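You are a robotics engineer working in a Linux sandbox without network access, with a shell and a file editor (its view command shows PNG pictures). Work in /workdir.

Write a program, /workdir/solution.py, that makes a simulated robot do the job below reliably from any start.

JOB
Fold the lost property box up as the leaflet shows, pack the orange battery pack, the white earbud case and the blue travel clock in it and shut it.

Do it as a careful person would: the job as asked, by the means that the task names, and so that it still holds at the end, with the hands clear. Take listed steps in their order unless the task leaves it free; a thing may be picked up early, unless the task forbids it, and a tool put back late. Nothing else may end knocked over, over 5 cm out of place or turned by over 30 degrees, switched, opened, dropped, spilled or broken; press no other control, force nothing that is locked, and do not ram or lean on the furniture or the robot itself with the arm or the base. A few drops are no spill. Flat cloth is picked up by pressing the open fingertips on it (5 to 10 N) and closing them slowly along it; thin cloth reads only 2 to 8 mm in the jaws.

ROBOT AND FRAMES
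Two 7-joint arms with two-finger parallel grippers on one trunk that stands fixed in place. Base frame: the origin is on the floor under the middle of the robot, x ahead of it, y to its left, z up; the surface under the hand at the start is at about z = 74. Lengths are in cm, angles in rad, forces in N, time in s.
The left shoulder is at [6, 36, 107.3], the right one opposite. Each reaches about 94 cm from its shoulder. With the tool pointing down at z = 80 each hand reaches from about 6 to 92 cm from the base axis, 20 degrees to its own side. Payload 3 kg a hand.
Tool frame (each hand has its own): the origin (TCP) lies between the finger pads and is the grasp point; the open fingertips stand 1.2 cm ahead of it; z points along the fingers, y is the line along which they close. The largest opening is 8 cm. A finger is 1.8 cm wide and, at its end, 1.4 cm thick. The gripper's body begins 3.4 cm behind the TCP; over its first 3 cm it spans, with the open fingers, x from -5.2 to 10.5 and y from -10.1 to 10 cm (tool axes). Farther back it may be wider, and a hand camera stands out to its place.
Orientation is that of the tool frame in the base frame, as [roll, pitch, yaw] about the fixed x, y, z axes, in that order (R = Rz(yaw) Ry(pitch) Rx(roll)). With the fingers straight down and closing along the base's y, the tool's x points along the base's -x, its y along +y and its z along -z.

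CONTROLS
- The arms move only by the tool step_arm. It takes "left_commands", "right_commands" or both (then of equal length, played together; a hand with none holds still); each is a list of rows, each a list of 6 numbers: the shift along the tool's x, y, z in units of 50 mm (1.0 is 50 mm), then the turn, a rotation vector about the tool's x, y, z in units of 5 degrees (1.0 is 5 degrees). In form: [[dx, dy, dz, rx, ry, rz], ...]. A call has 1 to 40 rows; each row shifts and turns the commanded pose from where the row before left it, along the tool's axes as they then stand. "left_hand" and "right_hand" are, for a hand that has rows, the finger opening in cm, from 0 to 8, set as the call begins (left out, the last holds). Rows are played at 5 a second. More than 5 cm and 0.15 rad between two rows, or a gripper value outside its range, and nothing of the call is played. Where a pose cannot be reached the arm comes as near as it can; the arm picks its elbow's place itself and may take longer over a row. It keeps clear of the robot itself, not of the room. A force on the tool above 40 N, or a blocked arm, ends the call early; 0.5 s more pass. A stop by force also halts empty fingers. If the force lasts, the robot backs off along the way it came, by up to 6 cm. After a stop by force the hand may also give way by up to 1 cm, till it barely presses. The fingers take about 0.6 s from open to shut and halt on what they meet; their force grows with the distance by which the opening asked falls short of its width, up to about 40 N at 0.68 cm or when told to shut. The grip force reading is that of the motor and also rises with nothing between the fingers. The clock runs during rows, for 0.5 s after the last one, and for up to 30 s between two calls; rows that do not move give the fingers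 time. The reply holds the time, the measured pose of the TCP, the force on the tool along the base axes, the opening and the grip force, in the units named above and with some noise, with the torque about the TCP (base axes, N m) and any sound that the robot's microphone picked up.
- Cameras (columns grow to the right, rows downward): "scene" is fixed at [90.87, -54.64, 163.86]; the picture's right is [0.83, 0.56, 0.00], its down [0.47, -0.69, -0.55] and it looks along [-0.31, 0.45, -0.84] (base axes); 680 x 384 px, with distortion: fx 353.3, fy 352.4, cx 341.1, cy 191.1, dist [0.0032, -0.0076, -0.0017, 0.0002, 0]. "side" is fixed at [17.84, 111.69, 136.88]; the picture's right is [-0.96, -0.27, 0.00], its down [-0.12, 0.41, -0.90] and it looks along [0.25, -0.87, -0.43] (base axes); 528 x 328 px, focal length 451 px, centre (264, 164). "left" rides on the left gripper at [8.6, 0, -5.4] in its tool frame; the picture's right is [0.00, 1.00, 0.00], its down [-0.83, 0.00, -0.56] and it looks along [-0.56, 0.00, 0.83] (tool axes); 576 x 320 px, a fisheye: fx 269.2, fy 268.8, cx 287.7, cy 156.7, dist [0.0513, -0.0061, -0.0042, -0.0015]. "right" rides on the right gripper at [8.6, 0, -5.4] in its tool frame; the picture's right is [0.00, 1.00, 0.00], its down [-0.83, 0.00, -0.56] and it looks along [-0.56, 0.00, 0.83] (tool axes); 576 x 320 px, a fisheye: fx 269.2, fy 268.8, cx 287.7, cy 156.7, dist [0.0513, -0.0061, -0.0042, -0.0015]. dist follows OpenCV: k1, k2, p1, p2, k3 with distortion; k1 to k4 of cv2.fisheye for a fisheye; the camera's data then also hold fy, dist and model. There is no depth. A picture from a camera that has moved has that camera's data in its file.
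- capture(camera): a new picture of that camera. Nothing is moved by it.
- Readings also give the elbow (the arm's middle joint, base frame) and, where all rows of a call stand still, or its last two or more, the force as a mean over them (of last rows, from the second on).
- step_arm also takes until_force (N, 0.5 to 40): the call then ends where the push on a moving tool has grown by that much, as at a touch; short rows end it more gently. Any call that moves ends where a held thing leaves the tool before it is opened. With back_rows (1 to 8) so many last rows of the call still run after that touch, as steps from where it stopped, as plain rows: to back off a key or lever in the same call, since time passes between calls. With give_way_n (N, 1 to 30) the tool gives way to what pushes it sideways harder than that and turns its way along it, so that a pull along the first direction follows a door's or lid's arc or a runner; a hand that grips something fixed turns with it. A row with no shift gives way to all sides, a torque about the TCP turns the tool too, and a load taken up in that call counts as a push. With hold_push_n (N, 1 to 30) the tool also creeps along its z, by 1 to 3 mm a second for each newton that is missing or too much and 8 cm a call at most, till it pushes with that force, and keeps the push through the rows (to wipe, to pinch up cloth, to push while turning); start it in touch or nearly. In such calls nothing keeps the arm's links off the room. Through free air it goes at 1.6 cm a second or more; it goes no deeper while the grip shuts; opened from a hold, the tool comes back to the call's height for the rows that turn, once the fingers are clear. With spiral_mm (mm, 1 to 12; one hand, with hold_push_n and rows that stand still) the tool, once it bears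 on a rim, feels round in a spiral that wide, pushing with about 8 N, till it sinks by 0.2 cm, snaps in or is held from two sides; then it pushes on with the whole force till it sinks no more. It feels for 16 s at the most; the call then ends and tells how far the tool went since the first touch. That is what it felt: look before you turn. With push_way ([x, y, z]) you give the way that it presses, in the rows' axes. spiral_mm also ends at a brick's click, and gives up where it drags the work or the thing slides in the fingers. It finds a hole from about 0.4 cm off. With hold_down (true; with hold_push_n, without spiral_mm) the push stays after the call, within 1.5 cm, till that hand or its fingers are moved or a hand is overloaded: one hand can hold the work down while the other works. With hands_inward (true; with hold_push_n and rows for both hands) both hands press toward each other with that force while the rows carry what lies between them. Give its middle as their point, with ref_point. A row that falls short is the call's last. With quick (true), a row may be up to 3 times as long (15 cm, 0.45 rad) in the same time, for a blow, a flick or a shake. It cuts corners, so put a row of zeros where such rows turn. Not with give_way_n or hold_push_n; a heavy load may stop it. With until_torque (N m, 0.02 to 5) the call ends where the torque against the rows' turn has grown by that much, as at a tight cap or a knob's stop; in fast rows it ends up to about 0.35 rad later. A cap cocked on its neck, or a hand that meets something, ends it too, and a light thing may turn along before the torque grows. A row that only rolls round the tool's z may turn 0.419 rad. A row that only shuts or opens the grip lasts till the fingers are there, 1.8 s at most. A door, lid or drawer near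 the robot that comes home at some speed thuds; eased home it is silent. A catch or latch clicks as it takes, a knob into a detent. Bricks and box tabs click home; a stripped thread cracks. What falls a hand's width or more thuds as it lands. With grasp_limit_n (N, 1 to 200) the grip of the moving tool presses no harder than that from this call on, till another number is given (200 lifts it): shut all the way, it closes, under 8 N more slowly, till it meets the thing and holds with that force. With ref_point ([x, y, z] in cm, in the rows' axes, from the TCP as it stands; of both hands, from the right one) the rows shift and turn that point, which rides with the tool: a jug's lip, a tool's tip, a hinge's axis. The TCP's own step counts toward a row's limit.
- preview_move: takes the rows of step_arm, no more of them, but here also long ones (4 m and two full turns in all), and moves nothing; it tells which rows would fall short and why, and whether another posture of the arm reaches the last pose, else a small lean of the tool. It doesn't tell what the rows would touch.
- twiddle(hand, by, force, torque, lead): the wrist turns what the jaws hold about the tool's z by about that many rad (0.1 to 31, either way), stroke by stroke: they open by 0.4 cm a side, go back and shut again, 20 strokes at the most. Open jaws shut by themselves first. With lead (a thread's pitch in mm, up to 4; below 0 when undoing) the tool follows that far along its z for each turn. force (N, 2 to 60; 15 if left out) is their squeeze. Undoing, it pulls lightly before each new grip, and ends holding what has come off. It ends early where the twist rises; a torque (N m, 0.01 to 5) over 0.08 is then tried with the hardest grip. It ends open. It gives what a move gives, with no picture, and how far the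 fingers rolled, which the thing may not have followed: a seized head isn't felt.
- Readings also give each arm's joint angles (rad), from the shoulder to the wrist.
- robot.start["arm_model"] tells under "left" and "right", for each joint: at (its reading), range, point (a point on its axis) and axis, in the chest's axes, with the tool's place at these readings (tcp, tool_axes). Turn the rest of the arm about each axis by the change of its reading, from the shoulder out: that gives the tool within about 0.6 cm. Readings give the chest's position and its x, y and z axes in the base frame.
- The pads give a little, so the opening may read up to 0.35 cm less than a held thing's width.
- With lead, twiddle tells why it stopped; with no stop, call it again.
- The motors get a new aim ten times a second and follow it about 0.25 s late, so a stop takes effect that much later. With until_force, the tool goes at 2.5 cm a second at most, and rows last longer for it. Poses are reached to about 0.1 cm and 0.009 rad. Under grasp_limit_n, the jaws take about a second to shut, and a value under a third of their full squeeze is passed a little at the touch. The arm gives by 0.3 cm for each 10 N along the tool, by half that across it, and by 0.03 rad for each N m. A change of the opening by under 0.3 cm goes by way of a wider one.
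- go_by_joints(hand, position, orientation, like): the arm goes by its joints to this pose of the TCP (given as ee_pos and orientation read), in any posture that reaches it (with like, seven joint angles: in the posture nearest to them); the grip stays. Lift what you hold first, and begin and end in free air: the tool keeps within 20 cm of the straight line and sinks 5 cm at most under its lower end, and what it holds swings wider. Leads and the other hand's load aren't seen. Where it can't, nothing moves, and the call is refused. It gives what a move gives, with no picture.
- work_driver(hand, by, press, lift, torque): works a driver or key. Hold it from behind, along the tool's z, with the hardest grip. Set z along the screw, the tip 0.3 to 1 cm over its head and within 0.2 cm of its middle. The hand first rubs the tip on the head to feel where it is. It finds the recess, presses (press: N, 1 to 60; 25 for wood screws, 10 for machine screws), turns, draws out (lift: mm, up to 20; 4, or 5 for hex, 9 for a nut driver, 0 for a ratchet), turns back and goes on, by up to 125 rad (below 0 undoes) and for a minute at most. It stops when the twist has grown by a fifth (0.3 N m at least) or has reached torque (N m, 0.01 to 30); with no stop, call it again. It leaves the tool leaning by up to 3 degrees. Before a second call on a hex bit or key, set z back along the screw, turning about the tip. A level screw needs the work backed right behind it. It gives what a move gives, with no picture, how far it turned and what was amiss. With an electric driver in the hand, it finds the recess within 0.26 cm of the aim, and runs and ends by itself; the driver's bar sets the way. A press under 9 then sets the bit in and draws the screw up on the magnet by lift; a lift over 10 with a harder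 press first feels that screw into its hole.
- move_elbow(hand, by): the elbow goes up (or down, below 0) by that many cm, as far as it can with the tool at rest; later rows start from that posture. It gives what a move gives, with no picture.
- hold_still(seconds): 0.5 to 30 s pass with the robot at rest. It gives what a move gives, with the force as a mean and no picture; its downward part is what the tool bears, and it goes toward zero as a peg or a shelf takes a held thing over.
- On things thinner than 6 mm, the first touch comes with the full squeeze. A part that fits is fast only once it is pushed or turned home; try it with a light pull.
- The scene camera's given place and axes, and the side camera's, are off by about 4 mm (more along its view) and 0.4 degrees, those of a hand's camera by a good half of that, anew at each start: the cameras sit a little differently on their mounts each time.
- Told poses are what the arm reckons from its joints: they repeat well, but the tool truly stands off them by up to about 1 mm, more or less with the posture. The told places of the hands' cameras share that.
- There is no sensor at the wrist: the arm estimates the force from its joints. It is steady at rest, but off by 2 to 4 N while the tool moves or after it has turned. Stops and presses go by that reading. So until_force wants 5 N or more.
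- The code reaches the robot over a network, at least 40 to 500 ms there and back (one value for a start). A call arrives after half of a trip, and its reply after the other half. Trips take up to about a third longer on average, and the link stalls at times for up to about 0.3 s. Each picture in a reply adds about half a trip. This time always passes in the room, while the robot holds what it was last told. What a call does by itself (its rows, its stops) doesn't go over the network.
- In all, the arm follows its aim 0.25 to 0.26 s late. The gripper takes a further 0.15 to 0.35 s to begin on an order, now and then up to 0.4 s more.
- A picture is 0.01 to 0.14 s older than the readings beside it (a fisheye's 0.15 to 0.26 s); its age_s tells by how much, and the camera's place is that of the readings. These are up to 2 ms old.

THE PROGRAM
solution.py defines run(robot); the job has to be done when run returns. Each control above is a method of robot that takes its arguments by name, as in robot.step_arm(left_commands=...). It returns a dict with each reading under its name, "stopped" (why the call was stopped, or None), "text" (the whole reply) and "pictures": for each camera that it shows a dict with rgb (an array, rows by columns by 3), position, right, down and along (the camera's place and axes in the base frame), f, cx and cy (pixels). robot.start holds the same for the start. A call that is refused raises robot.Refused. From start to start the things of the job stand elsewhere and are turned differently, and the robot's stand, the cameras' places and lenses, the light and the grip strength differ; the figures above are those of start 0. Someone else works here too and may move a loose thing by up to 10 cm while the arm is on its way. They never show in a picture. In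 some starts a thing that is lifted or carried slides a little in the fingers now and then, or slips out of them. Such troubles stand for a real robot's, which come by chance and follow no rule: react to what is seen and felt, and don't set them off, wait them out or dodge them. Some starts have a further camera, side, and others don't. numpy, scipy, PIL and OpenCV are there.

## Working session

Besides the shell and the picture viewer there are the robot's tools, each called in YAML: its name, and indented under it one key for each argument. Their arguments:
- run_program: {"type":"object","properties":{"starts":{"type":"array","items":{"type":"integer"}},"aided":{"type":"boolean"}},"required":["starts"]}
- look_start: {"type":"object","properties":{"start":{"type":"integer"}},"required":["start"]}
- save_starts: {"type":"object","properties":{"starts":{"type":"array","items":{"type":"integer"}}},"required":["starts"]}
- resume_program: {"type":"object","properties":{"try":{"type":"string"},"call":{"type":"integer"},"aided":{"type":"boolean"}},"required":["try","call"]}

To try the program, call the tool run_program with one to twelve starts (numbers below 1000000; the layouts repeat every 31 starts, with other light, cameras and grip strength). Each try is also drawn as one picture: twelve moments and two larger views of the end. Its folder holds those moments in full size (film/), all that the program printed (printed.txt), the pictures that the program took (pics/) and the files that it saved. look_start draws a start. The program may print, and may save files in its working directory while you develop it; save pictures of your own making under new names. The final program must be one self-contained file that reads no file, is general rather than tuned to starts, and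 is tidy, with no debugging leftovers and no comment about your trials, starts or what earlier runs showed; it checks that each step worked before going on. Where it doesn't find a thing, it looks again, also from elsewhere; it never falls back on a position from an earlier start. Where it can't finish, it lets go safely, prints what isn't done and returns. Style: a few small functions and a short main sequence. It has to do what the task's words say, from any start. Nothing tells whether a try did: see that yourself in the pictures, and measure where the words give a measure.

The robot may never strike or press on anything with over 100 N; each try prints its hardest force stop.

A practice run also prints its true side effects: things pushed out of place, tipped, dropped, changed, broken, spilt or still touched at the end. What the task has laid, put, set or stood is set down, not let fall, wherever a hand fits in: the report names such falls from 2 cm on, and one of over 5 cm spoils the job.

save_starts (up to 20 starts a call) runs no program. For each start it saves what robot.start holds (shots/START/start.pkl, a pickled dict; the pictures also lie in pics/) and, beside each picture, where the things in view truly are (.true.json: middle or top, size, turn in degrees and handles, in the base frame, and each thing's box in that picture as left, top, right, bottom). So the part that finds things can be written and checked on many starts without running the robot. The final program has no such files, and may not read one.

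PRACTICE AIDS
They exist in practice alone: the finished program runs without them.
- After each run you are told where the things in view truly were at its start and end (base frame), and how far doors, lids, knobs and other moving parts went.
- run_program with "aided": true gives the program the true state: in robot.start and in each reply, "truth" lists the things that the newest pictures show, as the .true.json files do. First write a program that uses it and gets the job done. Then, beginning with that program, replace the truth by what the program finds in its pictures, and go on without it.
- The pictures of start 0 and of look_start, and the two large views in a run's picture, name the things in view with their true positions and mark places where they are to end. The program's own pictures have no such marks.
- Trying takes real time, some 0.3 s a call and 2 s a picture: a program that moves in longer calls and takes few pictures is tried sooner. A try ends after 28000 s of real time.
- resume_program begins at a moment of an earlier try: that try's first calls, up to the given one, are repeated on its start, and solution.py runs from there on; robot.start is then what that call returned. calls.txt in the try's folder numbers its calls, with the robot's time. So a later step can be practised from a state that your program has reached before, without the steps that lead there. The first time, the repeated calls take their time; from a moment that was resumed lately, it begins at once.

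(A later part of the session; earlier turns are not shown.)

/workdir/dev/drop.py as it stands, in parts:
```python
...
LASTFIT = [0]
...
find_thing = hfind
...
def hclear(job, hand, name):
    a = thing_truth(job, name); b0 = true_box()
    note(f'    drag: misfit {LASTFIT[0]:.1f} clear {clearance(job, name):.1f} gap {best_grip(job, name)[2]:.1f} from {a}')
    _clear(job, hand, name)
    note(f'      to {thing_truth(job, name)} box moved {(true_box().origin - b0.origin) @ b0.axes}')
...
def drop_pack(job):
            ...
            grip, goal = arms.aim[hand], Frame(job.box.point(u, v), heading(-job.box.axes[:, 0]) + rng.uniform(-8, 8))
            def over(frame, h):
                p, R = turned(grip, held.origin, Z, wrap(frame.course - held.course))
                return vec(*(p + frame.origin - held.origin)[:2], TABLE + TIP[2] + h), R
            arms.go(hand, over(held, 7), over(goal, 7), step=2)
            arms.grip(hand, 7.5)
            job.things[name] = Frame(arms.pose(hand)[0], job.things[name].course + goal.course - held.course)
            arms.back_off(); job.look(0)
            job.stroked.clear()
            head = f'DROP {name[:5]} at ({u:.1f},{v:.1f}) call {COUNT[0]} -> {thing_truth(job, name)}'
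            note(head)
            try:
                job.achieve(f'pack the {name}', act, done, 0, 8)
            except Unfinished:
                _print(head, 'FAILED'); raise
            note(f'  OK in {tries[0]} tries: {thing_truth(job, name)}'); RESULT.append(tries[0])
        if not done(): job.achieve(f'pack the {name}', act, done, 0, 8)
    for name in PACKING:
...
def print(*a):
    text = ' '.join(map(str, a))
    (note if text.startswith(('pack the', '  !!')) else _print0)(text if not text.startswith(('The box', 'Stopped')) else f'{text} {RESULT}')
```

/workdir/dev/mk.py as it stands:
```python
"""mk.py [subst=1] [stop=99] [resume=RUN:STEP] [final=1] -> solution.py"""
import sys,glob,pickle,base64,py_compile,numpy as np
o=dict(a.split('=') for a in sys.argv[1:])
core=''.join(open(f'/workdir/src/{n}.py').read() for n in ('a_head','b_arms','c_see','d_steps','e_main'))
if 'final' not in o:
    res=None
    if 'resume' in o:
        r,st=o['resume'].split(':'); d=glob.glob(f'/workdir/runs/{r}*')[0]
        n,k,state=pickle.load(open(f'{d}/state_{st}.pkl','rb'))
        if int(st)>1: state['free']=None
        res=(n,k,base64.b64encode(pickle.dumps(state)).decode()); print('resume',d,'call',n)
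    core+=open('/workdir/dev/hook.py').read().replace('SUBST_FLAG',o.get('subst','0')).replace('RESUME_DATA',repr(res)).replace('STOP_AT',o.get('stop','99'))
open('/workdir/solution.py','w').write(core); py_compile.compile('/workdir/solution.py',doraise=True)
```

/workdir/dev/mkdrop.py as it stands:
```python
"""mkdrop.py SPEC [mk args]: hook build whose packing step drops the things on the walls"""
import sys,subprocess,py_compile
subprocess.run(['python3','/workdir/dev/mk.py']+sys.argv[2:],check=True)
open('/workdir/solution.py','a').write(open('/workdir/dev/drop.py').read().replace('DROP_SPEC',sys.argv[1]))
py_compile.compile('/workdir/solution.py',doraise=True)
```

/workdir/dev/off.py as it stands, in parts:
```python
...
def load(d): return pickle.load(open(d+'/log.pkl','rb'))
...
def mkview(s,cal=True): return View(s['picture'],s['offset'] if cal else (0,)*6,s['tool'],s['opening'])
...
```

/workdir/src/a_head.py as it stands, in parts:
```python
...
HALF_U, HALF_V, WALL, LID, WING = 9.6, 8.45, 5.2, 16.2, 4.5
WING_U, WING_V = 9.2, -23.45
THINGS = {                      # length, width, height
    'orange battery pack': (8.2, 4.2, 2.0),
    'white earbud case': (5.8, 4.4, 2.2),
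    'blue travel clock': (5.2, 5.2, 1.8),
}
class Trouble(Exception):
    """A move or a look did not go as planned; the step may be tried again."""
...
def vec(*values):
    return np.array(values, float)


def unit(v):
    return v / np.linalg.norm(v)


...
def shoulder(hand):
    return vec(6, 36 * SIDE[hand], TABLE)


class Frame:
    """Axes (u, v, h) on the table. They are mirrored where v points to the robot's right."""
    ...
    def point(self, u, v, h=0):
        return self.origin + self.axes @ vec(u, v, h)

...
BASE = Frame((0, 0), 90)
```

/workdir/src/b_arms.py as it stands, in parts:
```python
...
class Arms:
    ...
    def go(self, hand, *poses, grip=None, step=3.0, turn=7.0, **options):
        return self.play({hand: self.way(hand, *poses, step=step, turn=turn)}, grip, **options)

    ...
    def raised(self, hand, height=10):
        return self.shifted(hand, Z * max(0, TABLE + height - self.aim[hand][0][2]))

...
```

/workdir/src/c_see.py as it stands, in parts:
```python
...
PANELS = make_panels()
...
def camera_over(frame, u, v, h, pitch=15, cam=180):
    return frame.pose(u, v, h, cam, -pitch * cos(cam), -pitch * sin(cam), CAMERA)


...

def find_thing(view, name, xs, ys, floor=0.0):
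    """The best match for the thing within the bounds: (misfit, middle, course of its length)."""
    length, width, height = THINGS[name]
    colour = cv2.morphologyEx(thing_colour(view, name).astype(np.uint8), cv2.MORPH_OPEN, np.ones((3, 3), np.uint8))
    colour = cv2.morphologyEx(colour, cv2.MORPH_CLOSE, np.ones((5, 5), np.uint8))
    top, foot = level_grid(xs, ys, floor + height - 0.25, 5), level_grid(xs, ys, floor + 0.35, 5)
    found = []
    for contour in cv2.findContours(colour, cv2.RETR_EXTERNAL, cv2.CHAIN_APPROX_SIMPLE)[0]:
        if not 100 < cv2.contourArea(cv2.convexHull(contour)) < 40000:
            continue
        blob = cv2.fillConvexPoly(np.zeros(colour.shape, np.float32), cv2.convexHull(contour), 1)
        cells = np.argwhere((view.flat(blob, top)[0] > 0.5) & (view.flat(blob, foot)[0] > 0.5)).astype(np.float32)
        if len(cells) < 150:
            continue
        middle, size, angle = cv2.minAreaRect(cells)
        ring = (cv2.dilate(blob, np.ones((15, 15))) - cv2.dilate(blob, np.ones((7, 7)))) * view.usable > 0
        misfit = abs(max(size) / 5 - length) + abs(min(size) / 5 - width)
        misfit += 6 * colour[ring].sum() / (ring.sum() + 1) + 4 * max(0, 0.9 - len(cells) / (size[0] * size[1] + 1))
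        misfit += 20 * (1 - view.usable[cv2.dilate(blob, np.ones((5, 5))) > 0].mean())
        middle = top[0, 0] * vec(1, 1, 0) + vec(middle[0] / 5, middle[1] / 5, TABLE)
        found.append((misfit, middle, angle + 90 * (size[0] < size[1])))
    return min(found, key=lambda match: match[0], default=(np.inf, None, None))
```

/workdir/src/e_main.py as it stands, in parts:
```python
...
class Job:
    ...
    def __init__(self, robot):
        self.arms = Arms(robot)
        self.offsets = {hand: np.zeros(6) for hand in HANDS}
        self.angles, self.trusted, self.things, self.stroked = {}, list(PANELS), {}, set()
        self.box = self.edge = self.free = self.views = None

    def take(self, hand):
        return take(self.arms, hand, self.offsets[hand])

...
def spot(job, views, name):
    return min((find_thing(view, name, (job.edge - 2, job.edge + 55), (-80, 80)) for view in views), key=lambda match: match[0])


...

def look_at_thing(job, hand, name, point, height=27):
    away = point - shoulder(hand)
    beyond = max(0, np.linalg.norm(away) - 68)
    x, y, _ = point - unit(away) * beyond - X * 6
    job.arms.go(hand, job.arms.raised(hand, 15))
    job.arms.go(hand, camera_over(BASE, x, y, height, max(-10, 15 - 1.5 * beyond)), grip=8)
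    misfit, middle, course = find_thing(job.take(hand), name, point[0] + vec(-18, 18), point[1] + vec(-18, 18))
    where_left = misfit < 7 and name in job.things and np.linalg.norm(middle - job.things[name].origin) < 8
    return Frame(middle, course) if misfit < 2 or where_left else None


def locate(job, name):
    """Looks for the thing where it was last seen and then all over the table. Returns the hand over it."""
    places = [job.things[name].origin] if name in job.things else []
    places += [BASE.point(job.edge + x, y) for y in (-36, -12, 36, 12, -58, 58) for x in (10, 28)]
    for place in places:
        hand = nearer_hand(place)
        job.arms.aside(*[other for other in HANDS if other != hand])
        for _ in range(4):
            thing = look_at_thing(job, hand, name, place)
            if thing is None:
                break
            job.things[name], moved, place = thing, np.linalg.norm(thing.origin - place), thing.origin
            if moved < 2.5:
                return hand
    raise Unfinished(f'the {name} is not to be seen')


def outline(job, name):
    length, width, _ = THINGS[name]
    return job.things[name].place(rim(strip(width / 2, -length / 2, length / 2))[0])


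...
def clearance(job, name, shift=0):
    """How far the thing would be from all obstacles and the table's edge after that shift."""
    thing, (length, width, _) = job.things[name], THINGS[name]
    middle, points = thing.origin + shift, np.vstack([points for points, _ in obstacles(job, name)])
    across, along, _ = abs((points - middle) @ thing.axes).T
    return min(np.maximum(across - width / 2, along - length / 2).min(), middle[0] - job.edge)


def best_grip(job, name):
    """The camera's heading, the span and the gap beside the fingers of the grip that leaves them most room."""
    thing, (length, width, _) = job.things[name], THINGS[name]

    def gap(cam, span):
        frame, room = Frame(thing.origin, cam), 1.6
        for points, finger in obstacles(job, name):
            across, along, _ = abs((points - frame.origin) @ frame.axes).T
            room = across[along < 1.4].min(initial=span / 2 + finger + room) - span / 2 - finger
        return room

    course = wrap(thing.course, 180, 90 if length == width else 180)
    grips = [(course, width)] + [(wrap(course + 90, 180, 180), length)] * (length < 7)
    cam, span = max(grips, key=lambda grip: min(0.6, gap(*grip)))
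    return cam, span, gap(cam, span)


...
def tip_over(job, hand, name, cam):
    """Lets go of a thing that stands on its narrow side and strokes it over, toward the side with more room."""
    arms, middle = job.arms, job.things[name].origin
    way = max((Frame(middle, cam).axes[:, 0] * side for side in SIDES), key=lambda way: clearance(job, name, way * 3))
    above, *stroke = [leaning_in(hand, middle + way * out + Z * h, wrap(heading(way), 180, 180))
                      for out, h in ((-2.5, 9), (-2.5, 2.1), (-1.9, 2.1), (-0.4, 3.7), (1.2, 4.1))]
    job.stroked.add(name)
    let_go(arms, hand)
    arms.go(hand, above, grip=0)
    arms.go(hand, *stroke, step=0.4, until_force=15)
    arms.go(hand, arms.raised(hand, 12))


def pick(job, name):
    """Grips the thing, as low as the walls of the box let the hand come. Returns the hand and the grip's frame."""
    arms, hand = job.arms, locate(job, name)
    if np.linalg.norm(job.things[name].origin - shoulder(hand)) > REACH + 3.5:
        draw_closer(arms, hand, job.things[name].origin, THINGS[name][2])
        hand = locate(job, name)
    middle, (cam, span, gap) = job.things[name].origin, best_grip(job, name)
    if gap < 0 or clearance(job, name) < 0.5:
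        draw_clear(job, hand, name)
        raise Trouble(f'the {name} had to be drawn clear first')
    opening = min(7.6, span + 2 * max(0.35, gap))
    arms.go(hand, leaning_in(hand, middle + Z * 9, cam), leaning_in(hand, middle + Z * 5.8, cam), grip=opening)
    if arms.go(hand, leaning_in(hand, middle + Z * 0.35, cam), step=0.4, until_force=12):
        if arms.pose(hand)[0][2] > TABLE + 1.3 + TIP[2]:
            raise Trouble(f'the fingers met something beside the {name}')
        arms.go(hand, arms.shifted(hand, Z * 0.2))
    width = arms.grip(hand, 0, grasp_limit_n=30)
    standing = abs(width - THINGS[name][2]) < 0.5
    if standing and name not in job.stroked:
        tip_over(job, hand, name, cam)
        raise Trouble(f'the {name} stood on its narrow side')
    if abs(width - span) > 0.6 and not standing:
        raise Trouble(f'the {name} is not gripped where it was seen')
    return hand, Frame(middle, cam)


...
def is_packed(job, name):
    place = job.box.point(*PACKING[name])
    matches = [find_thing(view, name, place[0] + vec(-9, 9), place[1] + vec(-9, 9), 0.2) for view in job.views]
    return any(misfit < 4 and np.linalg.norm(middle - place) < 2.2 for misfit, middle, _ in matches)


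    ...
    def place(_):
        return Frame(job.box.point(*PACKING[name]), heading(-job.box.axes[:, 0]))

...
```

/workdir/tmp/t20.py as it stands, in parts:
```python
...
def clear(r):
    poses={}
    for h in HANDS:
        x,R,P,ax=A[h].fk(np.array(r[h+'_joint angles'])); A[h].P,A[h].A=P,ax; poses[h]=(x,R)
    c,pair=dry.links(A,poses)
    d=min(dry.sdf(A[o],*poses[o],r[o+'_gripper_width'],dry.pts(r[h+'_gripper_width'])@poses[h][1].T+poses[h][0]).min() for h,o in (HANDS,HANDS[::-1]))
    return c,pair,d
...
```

```bash
cd /workdir; grep -v "drop_pack box" runs/068_start142/detail.txt | cut -c1-200
```

```text
[416] drop_pack/slide_box box=[65.3  1.9],90 err=[0.16 0.06],0.0 FW=90 WT=86 IW=93 lid=2 flap=68 NS=90 NW=92 NBE=89 NFE=90 FS=90 FW=93 FBE=91 FFE=90
[421] orang at [ 64.26 -49.69],180 err=[-0.04 -0.09],0
   orang packed: seen True true True [ 0.28 -4.95  1.2 ]
[441] white at [ 83.88 -44.18],117 err=[0.18 0.12],-1
DROP white at (0.3,-10.7) call 458 -> [  0.2 -11.    1.3] yaw=82
[463] white at [65.5  -9.04],174 err=[-0.    0.06],2
   white packed: seen True true True [4.35 1.65 1.3 ]
  OK in 1 tries: [4.3 1.7 1.3] yaw=-1
[483] white at [69.61  3.65],90 err=[0.01 0.05],1
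DROP white at (1.0,7.0) call 500 -> [0.8 5.3 2.4] yaw=87
[505] white at [66.4   7.02],180 err=[ 0.3  -0.18],3
   white packed: seen True true True [4.12 1.83 2.4 ]
  OK in 1 tries: [4.1 1.9 2.4] yaw=-2
[525] white at [70.34  3.7 ],90 err=[ 0.94 -0.1 ],2
    drag: misfit 2.8 clear 1.7 gap -0.4 from [4.1 1.9 2.4] yaw=-2
      to [0.3 2.9 2.4] yaw=-2 box moved [0. 0. 0.]
  (rig) the white earbud case had to be drawn clear first
[550] white at [66.24  4.9 ],90 err=[0.64 0.1 ],2
    tip: [0.9 2.8 2.4] yaw=0 -> [-1.6  2.8  2.4] yaw=0
  (rig) the white earbud case stood on its narrow side
[575] white at [64.04  4.9 ],90 err=[0.24 0.1 ],0
DROP white at (2.0,6.6) call 593 -> [2.4 6.  2.4] yaw=78
[598] white at [68.36  7.87],169 err=[ 0.56 -0.13],1
    drag: misfit 2.4 clear -0.4 gap -1.7 from [2.4 6.  2.4] yaw=78
      to [2.5 2.  2.4] yaw=78 box moved [0. 0. 0.]
pack the white earbud case: the white earbud case had to be drawn clear first
[623] white at [68.59  4.07],167 err=[0.69 0.07],-1
    tip: [2.5 2.2 2.4] yaw=77 -> [3.2 5.3 1.3] yaw=89
pack the white earbud case: the white earbud case stood on its narrow side
[652] white at [68.59  6.87],180 err=[-0.01 -0.43],1
   white packed: seen True true True [3.77 1.85 1.3 ]
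  OK in 3 tries: [3.9 1.9 1.3] yaw=-1
   white packed: seen True true True [3.77 1.85 1.3 ]
[672] blue  at [69.8  36.95],16 err=[-0.1   0.05],-0
DROP blue  at (1.0,7.2) call 689 -> [-0.2  6.5  2.8] yaw=6
[694] blue  at [65.91  8.46],180 err=[ 0.71 -0.04],-6
    drag: misfit 3.8 clear -1.0 gap 1.6 from [-0.2  6.5  2.8] yaw=6
      to [-2.9  3.6  2.8] yaw=1 box moved [0. 0. 0.]
pack the blue travel clock: the blue travel clock had to be drawn clear first
[719] blue  at [63.41  5.66],180 err=[0.91 0.06],-1
    drag: misfit 4.0 clear 1.7 gap -0.4 from [-2.9  3.6  2.8] yaw=1
      to [-6.3  1.7  2.8] yaw=-1 box moved [0. 0. 0.]
pack the blue travel clock: the blue travel clock had to be drawn clear first
[744] blue  at [59.91  3.66],180 err=[ 0.81 -0.04],1
    tip: [-6.3  1.6  2.8] yaw=0 -> [-6.4  5.3  1.1] yaw=0
pack the blue travel clock: the blue travel clock stood on its narrow side
[773] blue  at [59.11  7.26],90 err=[ 0.11 -0.04],0
    drag: misfit 0.4 clear 0.2 gap -2.1 from [-6.4  5.3  1.1] yaw=0
      to [-3.5  2.4  1.1] yaw=-1 box moved [0. 0. 0.]
pack the blue travel clock: the blue travel clock had to be drawn clear first
[798] blue  at [61.81  4.46],90 err=[-0.09  0.06],1
   blue  packed: seen True true True [-4.59  1.88  1.1 ]
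  OK in 5 tries: [-4.6  2.   1.1] yaw=89
[818] blue  at [60.88  4.08],90 err=[0.08 0.08],1
DROP blue  at (4.0,-9.0) call 835 -> [  1.8 -13.4   1.2] yaw=77
[844] blue  at [ 67.23 -11.44],167 err=[ 0.03 -0.04],0
   blue  packed: seen True true True [-4.73  1.88  1.1 ]
  OK in 1 tries: [-4.7  2.   1.1] yaw=-1
[864] blue  at [60.86  3.93],90 err=[ 0.16 -0.07],1
DROP blue  at (0.0,6.6) call 881 -> [-4.   4.4  2.8] yaw=-79
[890] blue  at [62.31  6.48],10 err=[0.91 0.08],-1
    drag: misfit 3.9 clear 0.5 gap 0.6 from [-4.   4.4  2.8] yaw=-79
      to [-4.9  0.8  2.8] yaw=-79 box moved [0. 0. 0.]
pack the blue travel clock: the blue travel clock had to be drawn clear first
[915] blue  at [61.28  2.94],10 err=[0.78 0.14],-1
pack the blue travel clock: the fingers met something beside the blue travel clock
[934] blue  at [61.12  2.71],11 err=[0.82 0.01],-0
    drag: misfit 3.9 clear 1.1 gap -0.2 from [-5.1  0.7  2.8] yaw=-79
      to [-3.2  4.   2.8] yaw=-79 box moved [0. 0. 0.]
pack the blue travel clock: the blue travel clock had to be drawn clear first
[959] blue  at [62.98  5.94],12 err=[ 0.78 -0.06],1
    drag: misfit 4.0 clear 0.9 gap -0.1 from [-3.2  4.   2.8] yaw=-79
      to [-6.1  1.1  2.8] yaw=-78 box moved [0. 0. 0.]
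pack the blue travel clock: the blue travel clock had to be drawn clear first
[984] blue  at [60.16  3.19],10 err=[0.86 0.09],-2
    drag: misfit 3.8 clear 1.2 gap -0.4 from [-6.1  1.1  2.8] yaw=-78
      to [-2.8  2.8  2.8] yaw=-78 box moved [0. 0. 0.]
pack the blue travel clock: the blue travel clock had to be drawn clear first
[1009] blue  at [63.36  4.79],11 err=[ 0.76 -0.01],-1
    drag: misfit 4.0 clear 1.2 gap -0.2 from [-2.8  2.8  2.8] yaw=-78
      to [-6.2  0.8  2.8] yaw=-78 box moved [0. 0. 0.]
pack the blue travel clock: the blue travel clock had to be drawn clear first
[1034] blue  at [60.1  2.9],11 err=[0.9 0.1],-1
    drag: misfit 3.8 clear 1.1 gap -0.7 from [-6.2  0.8  2.8] yaw=-78
      to [-3.2  3.5  2.8] yaw=-78 box moved [0. 0. 0.]
pack the blue travel clock: the blue travel clock had to be drawn clear first
[1059] blue  at [62.88  5.46],11 err=[ 0.68 -0.04],-1
    drag: misfit 3.9 clear 1.4 gap -0.0 from [-3.2  3.5  2.8] yaw=-78
      to [-6.1  0.5  2.8] yaw=-78 box moved [0. 0. 0.]
pack the blue travel clock: the blue travel clock had to be drawn clear first
Stopped: could not pack the blue travel clock. Not done: packing, shutting the lid. [1, 1, 3, 5, 1]
```

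```bash
cd /workdir && python3 - <<'EOF'
p='src/c_see.py'; s=open(p).read()
s=s.replace('''def find_thing(view, name, xs, ys, floor=0.0):
    """The best match for the thing within the bounds: (misfit, middle, course of its length)."""
    length, width, height = THINGS[name]
''','''def find_thing(view, name, size, xs, ys, floor=0.0):
    """The best match for the thing within the bounds: (misfit, middle, course of its length)."""
    length, width, height = size
''')
s=s.replace("""        middle, size, angle = cv2.minAreaRect(cells)
""","""        middle, sides, angle = cv2.minAreaRect(cells)
""")
s=s.replace("misfit = abs(max(size) / 5 - length) + abs(min(size) / 5 - width)","misfit = abs(max(sides) / 5 - length) + abs(min(sides) / 5 - width)")
s=s.replace("len(cells) / (size[0] * size[1] + 1))","len(cells) / (sides[0] * sides[1] + 1))")
s=s.replace("angle + 90 * (size[0] < size[1])","angle + 90 * (sides[0] < sides[1])")
open(p,'w').write(s)

p='src/e_main.py'; s=open(p).read()
s=s.replace("self.angles, self.trusted, self.things, self.stroked = {}, list(PANELS), {}, set()","self.angles, self.trusted, self.things, self.sizes = {}, list(PANELS), {}, dict(THINGS)")
s=s.replace("""    return min((find_thing(view, name, (job.edge - 2, job.edge + 55), (-80, 80)) for view in views), key=lambda match: match[0])
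""","""    matches = [find_thing(view, name, THINGS[name], (job.edge - 2, job.edge + 55), (-80, 80)) for view in views]
    return min(matches, key=lambda match: match[0])
""")
a=s.index('def look_at_thing'); b=s.index('def locate')
s=s[:a]+'''def look_at_thing(job, hand, name, point):
    """Finds the thing from above: lying flat, on its narrow side, or askew close to where it was left."""
    away, (length, width, height) = point - shoulder(hand), THINGS[name]
    beyond = max(0, np.linalg.norm(away) - 68)
    x, y, _ = point - unit(away) * beyond - X * 6
    job.arms.go(hand, job.arms.raised(hand, 15))
    job.arms.go(hand, camera_over(BASE, x, y, 27, max(-10, 15 - 1.5 * beyond)), grip=8)
    view = job.take(hand)
    for size, most in ((THINGS[name], 2), ((length, height, width), 2), (THINGS[name], 7)):
        misfit, middle, course = find_thing(view, name, size, point[0] + vec(-18, 18), point[1] + vec(-18, 18))
        plain = size == THINGS[name] and misfit < 2
        if plain or misfit < most and name in job.things and np.linalg.norm(middle - job.things[name].origin) < 8:
            job.sizes[name] = size
            return Frame(middle, course)
    return None


'''+s[b:]
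s=s.replace("""def outline(job, name):
    length, width, _ = THINGS[name]""","""def outline(job, name):
    length, width, _ = job.sizes[name]""")
assert s.count("job.things[name], THINGS[name]")==2
s=s.replace("job.things[name], THINGS[name]","job.things[name], job.sizes[name]")
s=s.replace("    job.stroked.add(name)\n","")
s=s.replace("""    if standing and name not in job.stroked:
        tip_over(job, hand, name, cam)
        raise Trouble(f'the {name} stood on its narrow side')
""","""    if standing and THINGS[name][1] > WALL - 0.5:
        tip_over(job, hand, name, cam)
        raise Trouble(f'the {name} stood too tall for the box')
""")
s=s.replace("(length < 7)","(length < 7 and height < 3)")
s=s.replace("""    thing, (length, width, _) = job.things[name], job.sizes[name]

    def gap""","""    thing, (length, width, height) = job.things[name], job.sizes[name]

    def gap""")
s=s.replace("find_thing(view, name, place[0] + vec(-9, 9), place[1] + vec(-9, 9), 0.2)","find_thing(view, name, job.sizes[name], place[0] + vec(-9, 9), place[1] + vec(-9, 9), 0.2)")
open(p,'w').write(s)
p='dev/drop.py'; s=open(p).read()
s=s.replace("            job.stroked.clear()\n","")
s=s.replace("drag: misfit {LASTFIT[0]:.1f}","drag: {job.sizes[name]} misfit {LASTFIT[0]:.1f}")
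open(p,'w').write(s)
EOF
cat > tmp/w4.py <<'EOF'
exec(open('/workdir/dev/off.py').read())
for d in sorted(glob.glob('runs/06[4-8]_*')):
    LOG,SHOTS=load(d)
    last=None
    for s in SHOTS:
        if 'look_at_thing' not in s['tag']: continue
        v=None
        for name,(l,w,h) in THINGS.items():
            t=s['truth'].get(name)
            if not t: continue
            p=vec(*t['centre'])
            if p[2]<75.6 or np.linalg.norm((p-s['picture']['position'])[:2]-vec(6,0))>4: continue
            v=v or mkview(s)
            out=[]
            for size in ((l,w,h),(l,h,w)):
                r=find_thing(v,name,size,p[0]+vec(-18,18),p[1]+vec(-18,18))
                out.append(f'{r[0]:.1f} {None if r[1] is None else (r[1]-p)[:2]}')
            print(d[5:],s['n'],name[:5],round(p[2]-74,1),*out,sep=' | ')
EOF
python3 tmp/w4.py | awk 'NR%2==1' | head -70
```

```text
064_start127 | 503 | orang | 5.2 | 2.9 [ 1.2  -0.24] | 3.7 [ 0.7  -0.22]
064_start127 | 528 | orang | 3.0 | 2.1 [ 0.79 -0.34] | 2.9 [ 0.32 -0.24]
064_start136 | 476 | orang | 2.3 | 2.8 [0.5 0.1] | 0.4 [0.  0.1]
064_start136 | 516 | orang | 2.3 | 2.7 [ 0.5  -0.05] | 0.0 [0.1 0. ]
064_start136 | 556 | orang | 2.3 | 2.6 [0.5 0. ] | 0.4 [0.  0.1]
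064_start136 | 596 | orang | 2.3 | 2.6 [0.5 0.2] | 0.2 [0.  0.2]
064_start142 | 533 | orang | 2.3 | 2.7 [0.81 0.08] | 1.1 [0.3  0.18]
064_start142 | 578 | orang | 2.3 | 2.5 [0.5  0.06] | 0.6 [0.09 0.05]
064_start142 | 618 | orang | 2.3 | 2.7 [0.59 0.03] | 0.5 [0.09 0.04]
064_start142 | 659 | orang | 2.3 | 2.5 [0.5  0.09] | 0.4 [-0.    0.09]
064_start156 | 448 | orang | 3.1 | 1.4 [ 0.7 -0.2] | 2.6 [ 0.2 -0.2]
064_start156 | 553 | orang | 2.3 | 3.0 [ 0.81 -0.17] | 0.5 [ 0.22 -0.02]
064_start156 | 582 | orang | 2.3 | 2.6 [0.6 0.1] | 0.2 [0.1 0.1]
064_start156 | 623 | orang | 2.3 | 2.8 [0.6 0. ] | 0.2 [0.2 0. ]
064_start156 | 663 | orang | 2.3 | 2.6 [0.5 0. ] | 0.0 [0.1 0. ]
064_start156 | 704 | orang | 2.3 | 3.0 [ 0.6 -0.1] | 0.0 [0.1 0. ]
065_start127 | 606 | orang | 2.3 | 2.8 [ 0.61 -0.02] | 0.4 [ 0.12 -0.08]
065_start127 | 635 | orang | 2.3 | 2.7 [ 0.65 -0.02] | 0.3 [ 0.18 -0.05]
065_start127 | 663 | orang | 2.3 | 2.8 [0.6  0.01] | 0.7 [ 0.17 -0.02]
065_start127 | 692 | orang | 2.3 | 2.7 [ 0.62 -0.  ] | 0.4 [ 0.13 -0.04]
065_start127 | 721 | orang | 2.3 | 2.6 [ 0.7  -0.04] | 0.4 [ 0.2  -0.04]
065_start127 | 750 | orang | 2.3 | 2.5 [ 0.53 -0.05] | 0.4 [ 0.12 -0.08]
065_start127 | 778 | orang | 2.3 | 2.6 [0.69 0.02] | 0.6 [0.2 0. ]
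065_start142 | 443 | orang | 2.3 | 2.1 [0.7 0.3] | 1.3 [0.2 0.3]
065_start142 | 492 | orang | 2.3 | 2.7 [ 0.41 -0.23] | 0.2 [-0.09 -0.03]
065_start142 | 520 | orang | 2.3 | 2.6 [0.6 0.3] | 0.4 [0.  0.1]
065_start142 | 548 | orang | 2.3 | 2.6 [ 0.5 -0.2] | 0.2 [0. 0.]
065_start142 | 576 | orang | 2.3 | 2.5 [0.51 0.34] | 0.4 [0.  0.1]
065_start142 | 605 | orang | 2.3 | 2.6 [ 0.5 -0.2] | 0.0 [0.1 0. ]
065_start142 | 633 | orang | 2.3 | 2.8 [0.6 0.2] | 0.2 [0.1 0.1]
065_start150 | 467 | orang | 2.3 | 3.7 [ 1.4 -0.3] | 2.5 [ 0.9 -0.4]
065_start150 | 516 | orang | 2.3 | 2.2 [0.5 0.2] | 0.6 [ 0. -0.]
065_start150 | 544 | orang | 2.3 | 2.8 [ 0.6 -0.2] | 0.0 [ 0.1 -0. ]
065_start150 | 573 | orang | 2.3 | 2.4 [0.6 0.2] | 0.4 [0.1 0. ]
065_start150 | 601 | orang | 2.3 | 2.8 [ 0.6 -0.2] | 0.0 [0.1 0. ]
065_start150 | 629 | orang | 2.3 | 2.4 [0.5 0.3] | 0.4 [0.  0.1]
065_start150 | 657 | orang | 2.3 | 2.8 [ 0.6 -0.2] | 0.2 [ 0.2 -0. ]
065_start156 | 667 | white | 2.4 | 2.6 [0.93 0.29] | 22.5 [14.7  16.35]
066_start142 | 443 | orang | 2.3 | 2.4 [0.69 0.13] | 1.0 [0.2  0.25]
066_start142 | 540 | orang | 2.3 | 3.1 [1.  0.1] | 1.5 [0.5 0.1]
066_start142 | 636 | white | 2.4 | 2.3 [ 0.72 -0.1 ] | 1.0 [0.22 0.01]
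066_start142 | 660 | white | 2.4 | 3.2 [0.9 0. ] | inf None
066_start142 | 685 | white | 2.4 | 3.0 [0.6 0. ] | inf None
066_start142 | 714 | white | 2.4 | 3.2 [0.6 0.1] | inf None
066_start142 | 743 | white | 2.4 | 3.0 [0.6 0. ] | 3.0 [-6.6  0.5]
067_start142 | 467 | white | 2.4 | 2.4 [0.53 0.15] | 0.8 [0.09 0.06]
067_start142 | 507 | white | 2.4 | 2.8 [ 0.8 -0.1] | inf None
068_start142 | 525 | white | 2.4 | 3.0 [ 0.9 -0.1] | inf None
068_start142 | 550 | white | 2.4 | 3.0 [0.6 0. ] | inf None
068_start142 | 598 | white | 2.4 | 2.4 [ 0.58 -0.12] | 1.1 [ 0.16 -0.06]
068_start142 | 694 | blue  | 2.8 | 4.0 [ 0.7 -0.1] | 0.2 [0.1 0.1]
068_start142 | 744 | blue  | 2.8 | 3.8 [ 0.9 -0. ] | 1.0 [ 0.2 -0. ]
068_start142 | 915 | blue  | 2.8 | 3.7 [0.83 0.17] | 0.7 [0.22 0.08]
068_start142 | 955 | blue  | 2.8 | 4.0 [1.15 0.62] | 0.7 [0.38 0.25]
068_start142 | 984 | blue  | 2.8 | 3.8 [0.9  0.09] | 0.5 [0.26 0.03]
068_start142 | 1009 | blue  | 2.8 | 4.0 [0.78 0.  ] | 0.2 [0.2  0.02]
068_start142 | 1055 | blue  | 2.8 | 4.0 [1.15 0.45] | 0.8 [0.35 0.12]
```

```bash
cd /workdir && python3 - <<'EOF'
p='src/c_see.py'; s=open(p).read()
s=s.replace("if len(cells) < 150:","if len(cells) < 5 * length * width:")
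open(p,'w').write(s)
p='src/a_head.py'; s=open(p).read()
s=s.replace("WING_U, WING_V = 9.2, -23.45\n","WING_U, WING_V, HEADROOM = 9.2, -23.45, 4.8\n")
open(p,'w').write(s)
p='src/e_main.py'; s=open(p).read()
s=s.replace("(length < 7 and height < 3)","(length < 7 and height < HEADROOM)")
s=s.replace("THINGS[name][1] > WALL - 0.5","THINGS[name][1] > HEADROOM")
s=s.replace("find_thing(view, name, job.sizes[name], place[0]","find_thing(view, name, THINGS[name], place[0]")
open(p,'w').write(s)
EOF
python3 tmp/w4.py | grep white
python3 dev/mkdrop.py 2
```

```text
065_start156 | 667 | white | 2.4 | 2.6 [0.93 0.29] | 1.9 [0.44 0.06]
065_start156 | 671 | white | 2.4 | 2.5 [ 0.55 -0.04] | 1.1 [ 0.24 -0.07]
066_start142 | 636 | white | 2.4 | 2.3 [ 0.72 -0.1 ] | 1.0 [0.22 0.01]
066_start142 | 640 | white | 2.4 | 2.5 [0.58 0.09] | 0.9 [0.09 0.04]
066_start142 | 660 | white | 2.4 | 3.2 [0.9 0. ] | 2.4 [0.5 0.1]
066_start142 | 681 | white | 2.4 | 2.8 [0.3 0. ] | 1.4 [0.1 0. ]
066_start142 | 685 | white | 2.4 | 3.0 [0.6 0. ] | 2.0 [0.3 0.1]
066_start142 | 710 | white | 2.4 | 2.4 [0.2 0.1] | 1.4 [0.  0.1]
066_start142 | 714 | white | 2.4 | 3.2 [0.6 0.1] | 2.0 [0.3 0.1]
066_start142 | 739 | white | 2.4 | 2.6 [0.3 0.1] | 1.2 [0.1 0.1]
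066_start142 | 743 | white | 2.4 | 3.0 [0.6 0. ] | 1.8 [0.3 0. ]
067_start142 | 463 | white | 2.4 | 2.2 [ 0.61 -0.05] | 1.1 [0.18 0.  ]
067_start142 | 467 | white | 2.4 | 2.4 [0.53 0.15] | 0.8 [0.09 0.06]
067_start142 | 487 | white | 2.4 | 3.0 [ 0.8 -0. ] | 2.4 [0.3 0.1]
067_start142 | 507 | white | 2.4 | 2.8 [ 0.8 -0.1] | 2.0 [0.4 0. ]
068_start142 | 505 | white | 2.4 | 2.4 [ 0.3 -0.2] | 1.2 [-0.1 -0.1]
068_start142 | 525 | white | 2.4 | 3.0 [ 0.9 -0.1] | 2.2 [0.5 0. ]
068_start142 | 546 | white | 2.4 | 2.8 [0.5 0. ] | 1.8 [0.2 0.1]
068_start142 | 550 | white | 2.4 | 3.0 [0.6 0. ] | 1.8 [0.3 0. ]
068_start142 | 575 | white | 2.4 | 2.6 [0.3 0.1] | 1.4 [0.1 0.2]
068_start142 | 598 | white | 2.4 | 2.4 [ 0.58 -0.12] | 1.1 [ 0.16 -0.06]
068_start142 | 623 | white | 2.4 | 2.7 [0.65 0.07] | 1.6 [0.14 0.04]
```

```bash
cd /workdir && sed -i 's/((length, height, width), 2), /((length, height, width), 2.5), /' src/e_main.py && python3 dev/mkdrop.py 2
```

```text
(no output)
```

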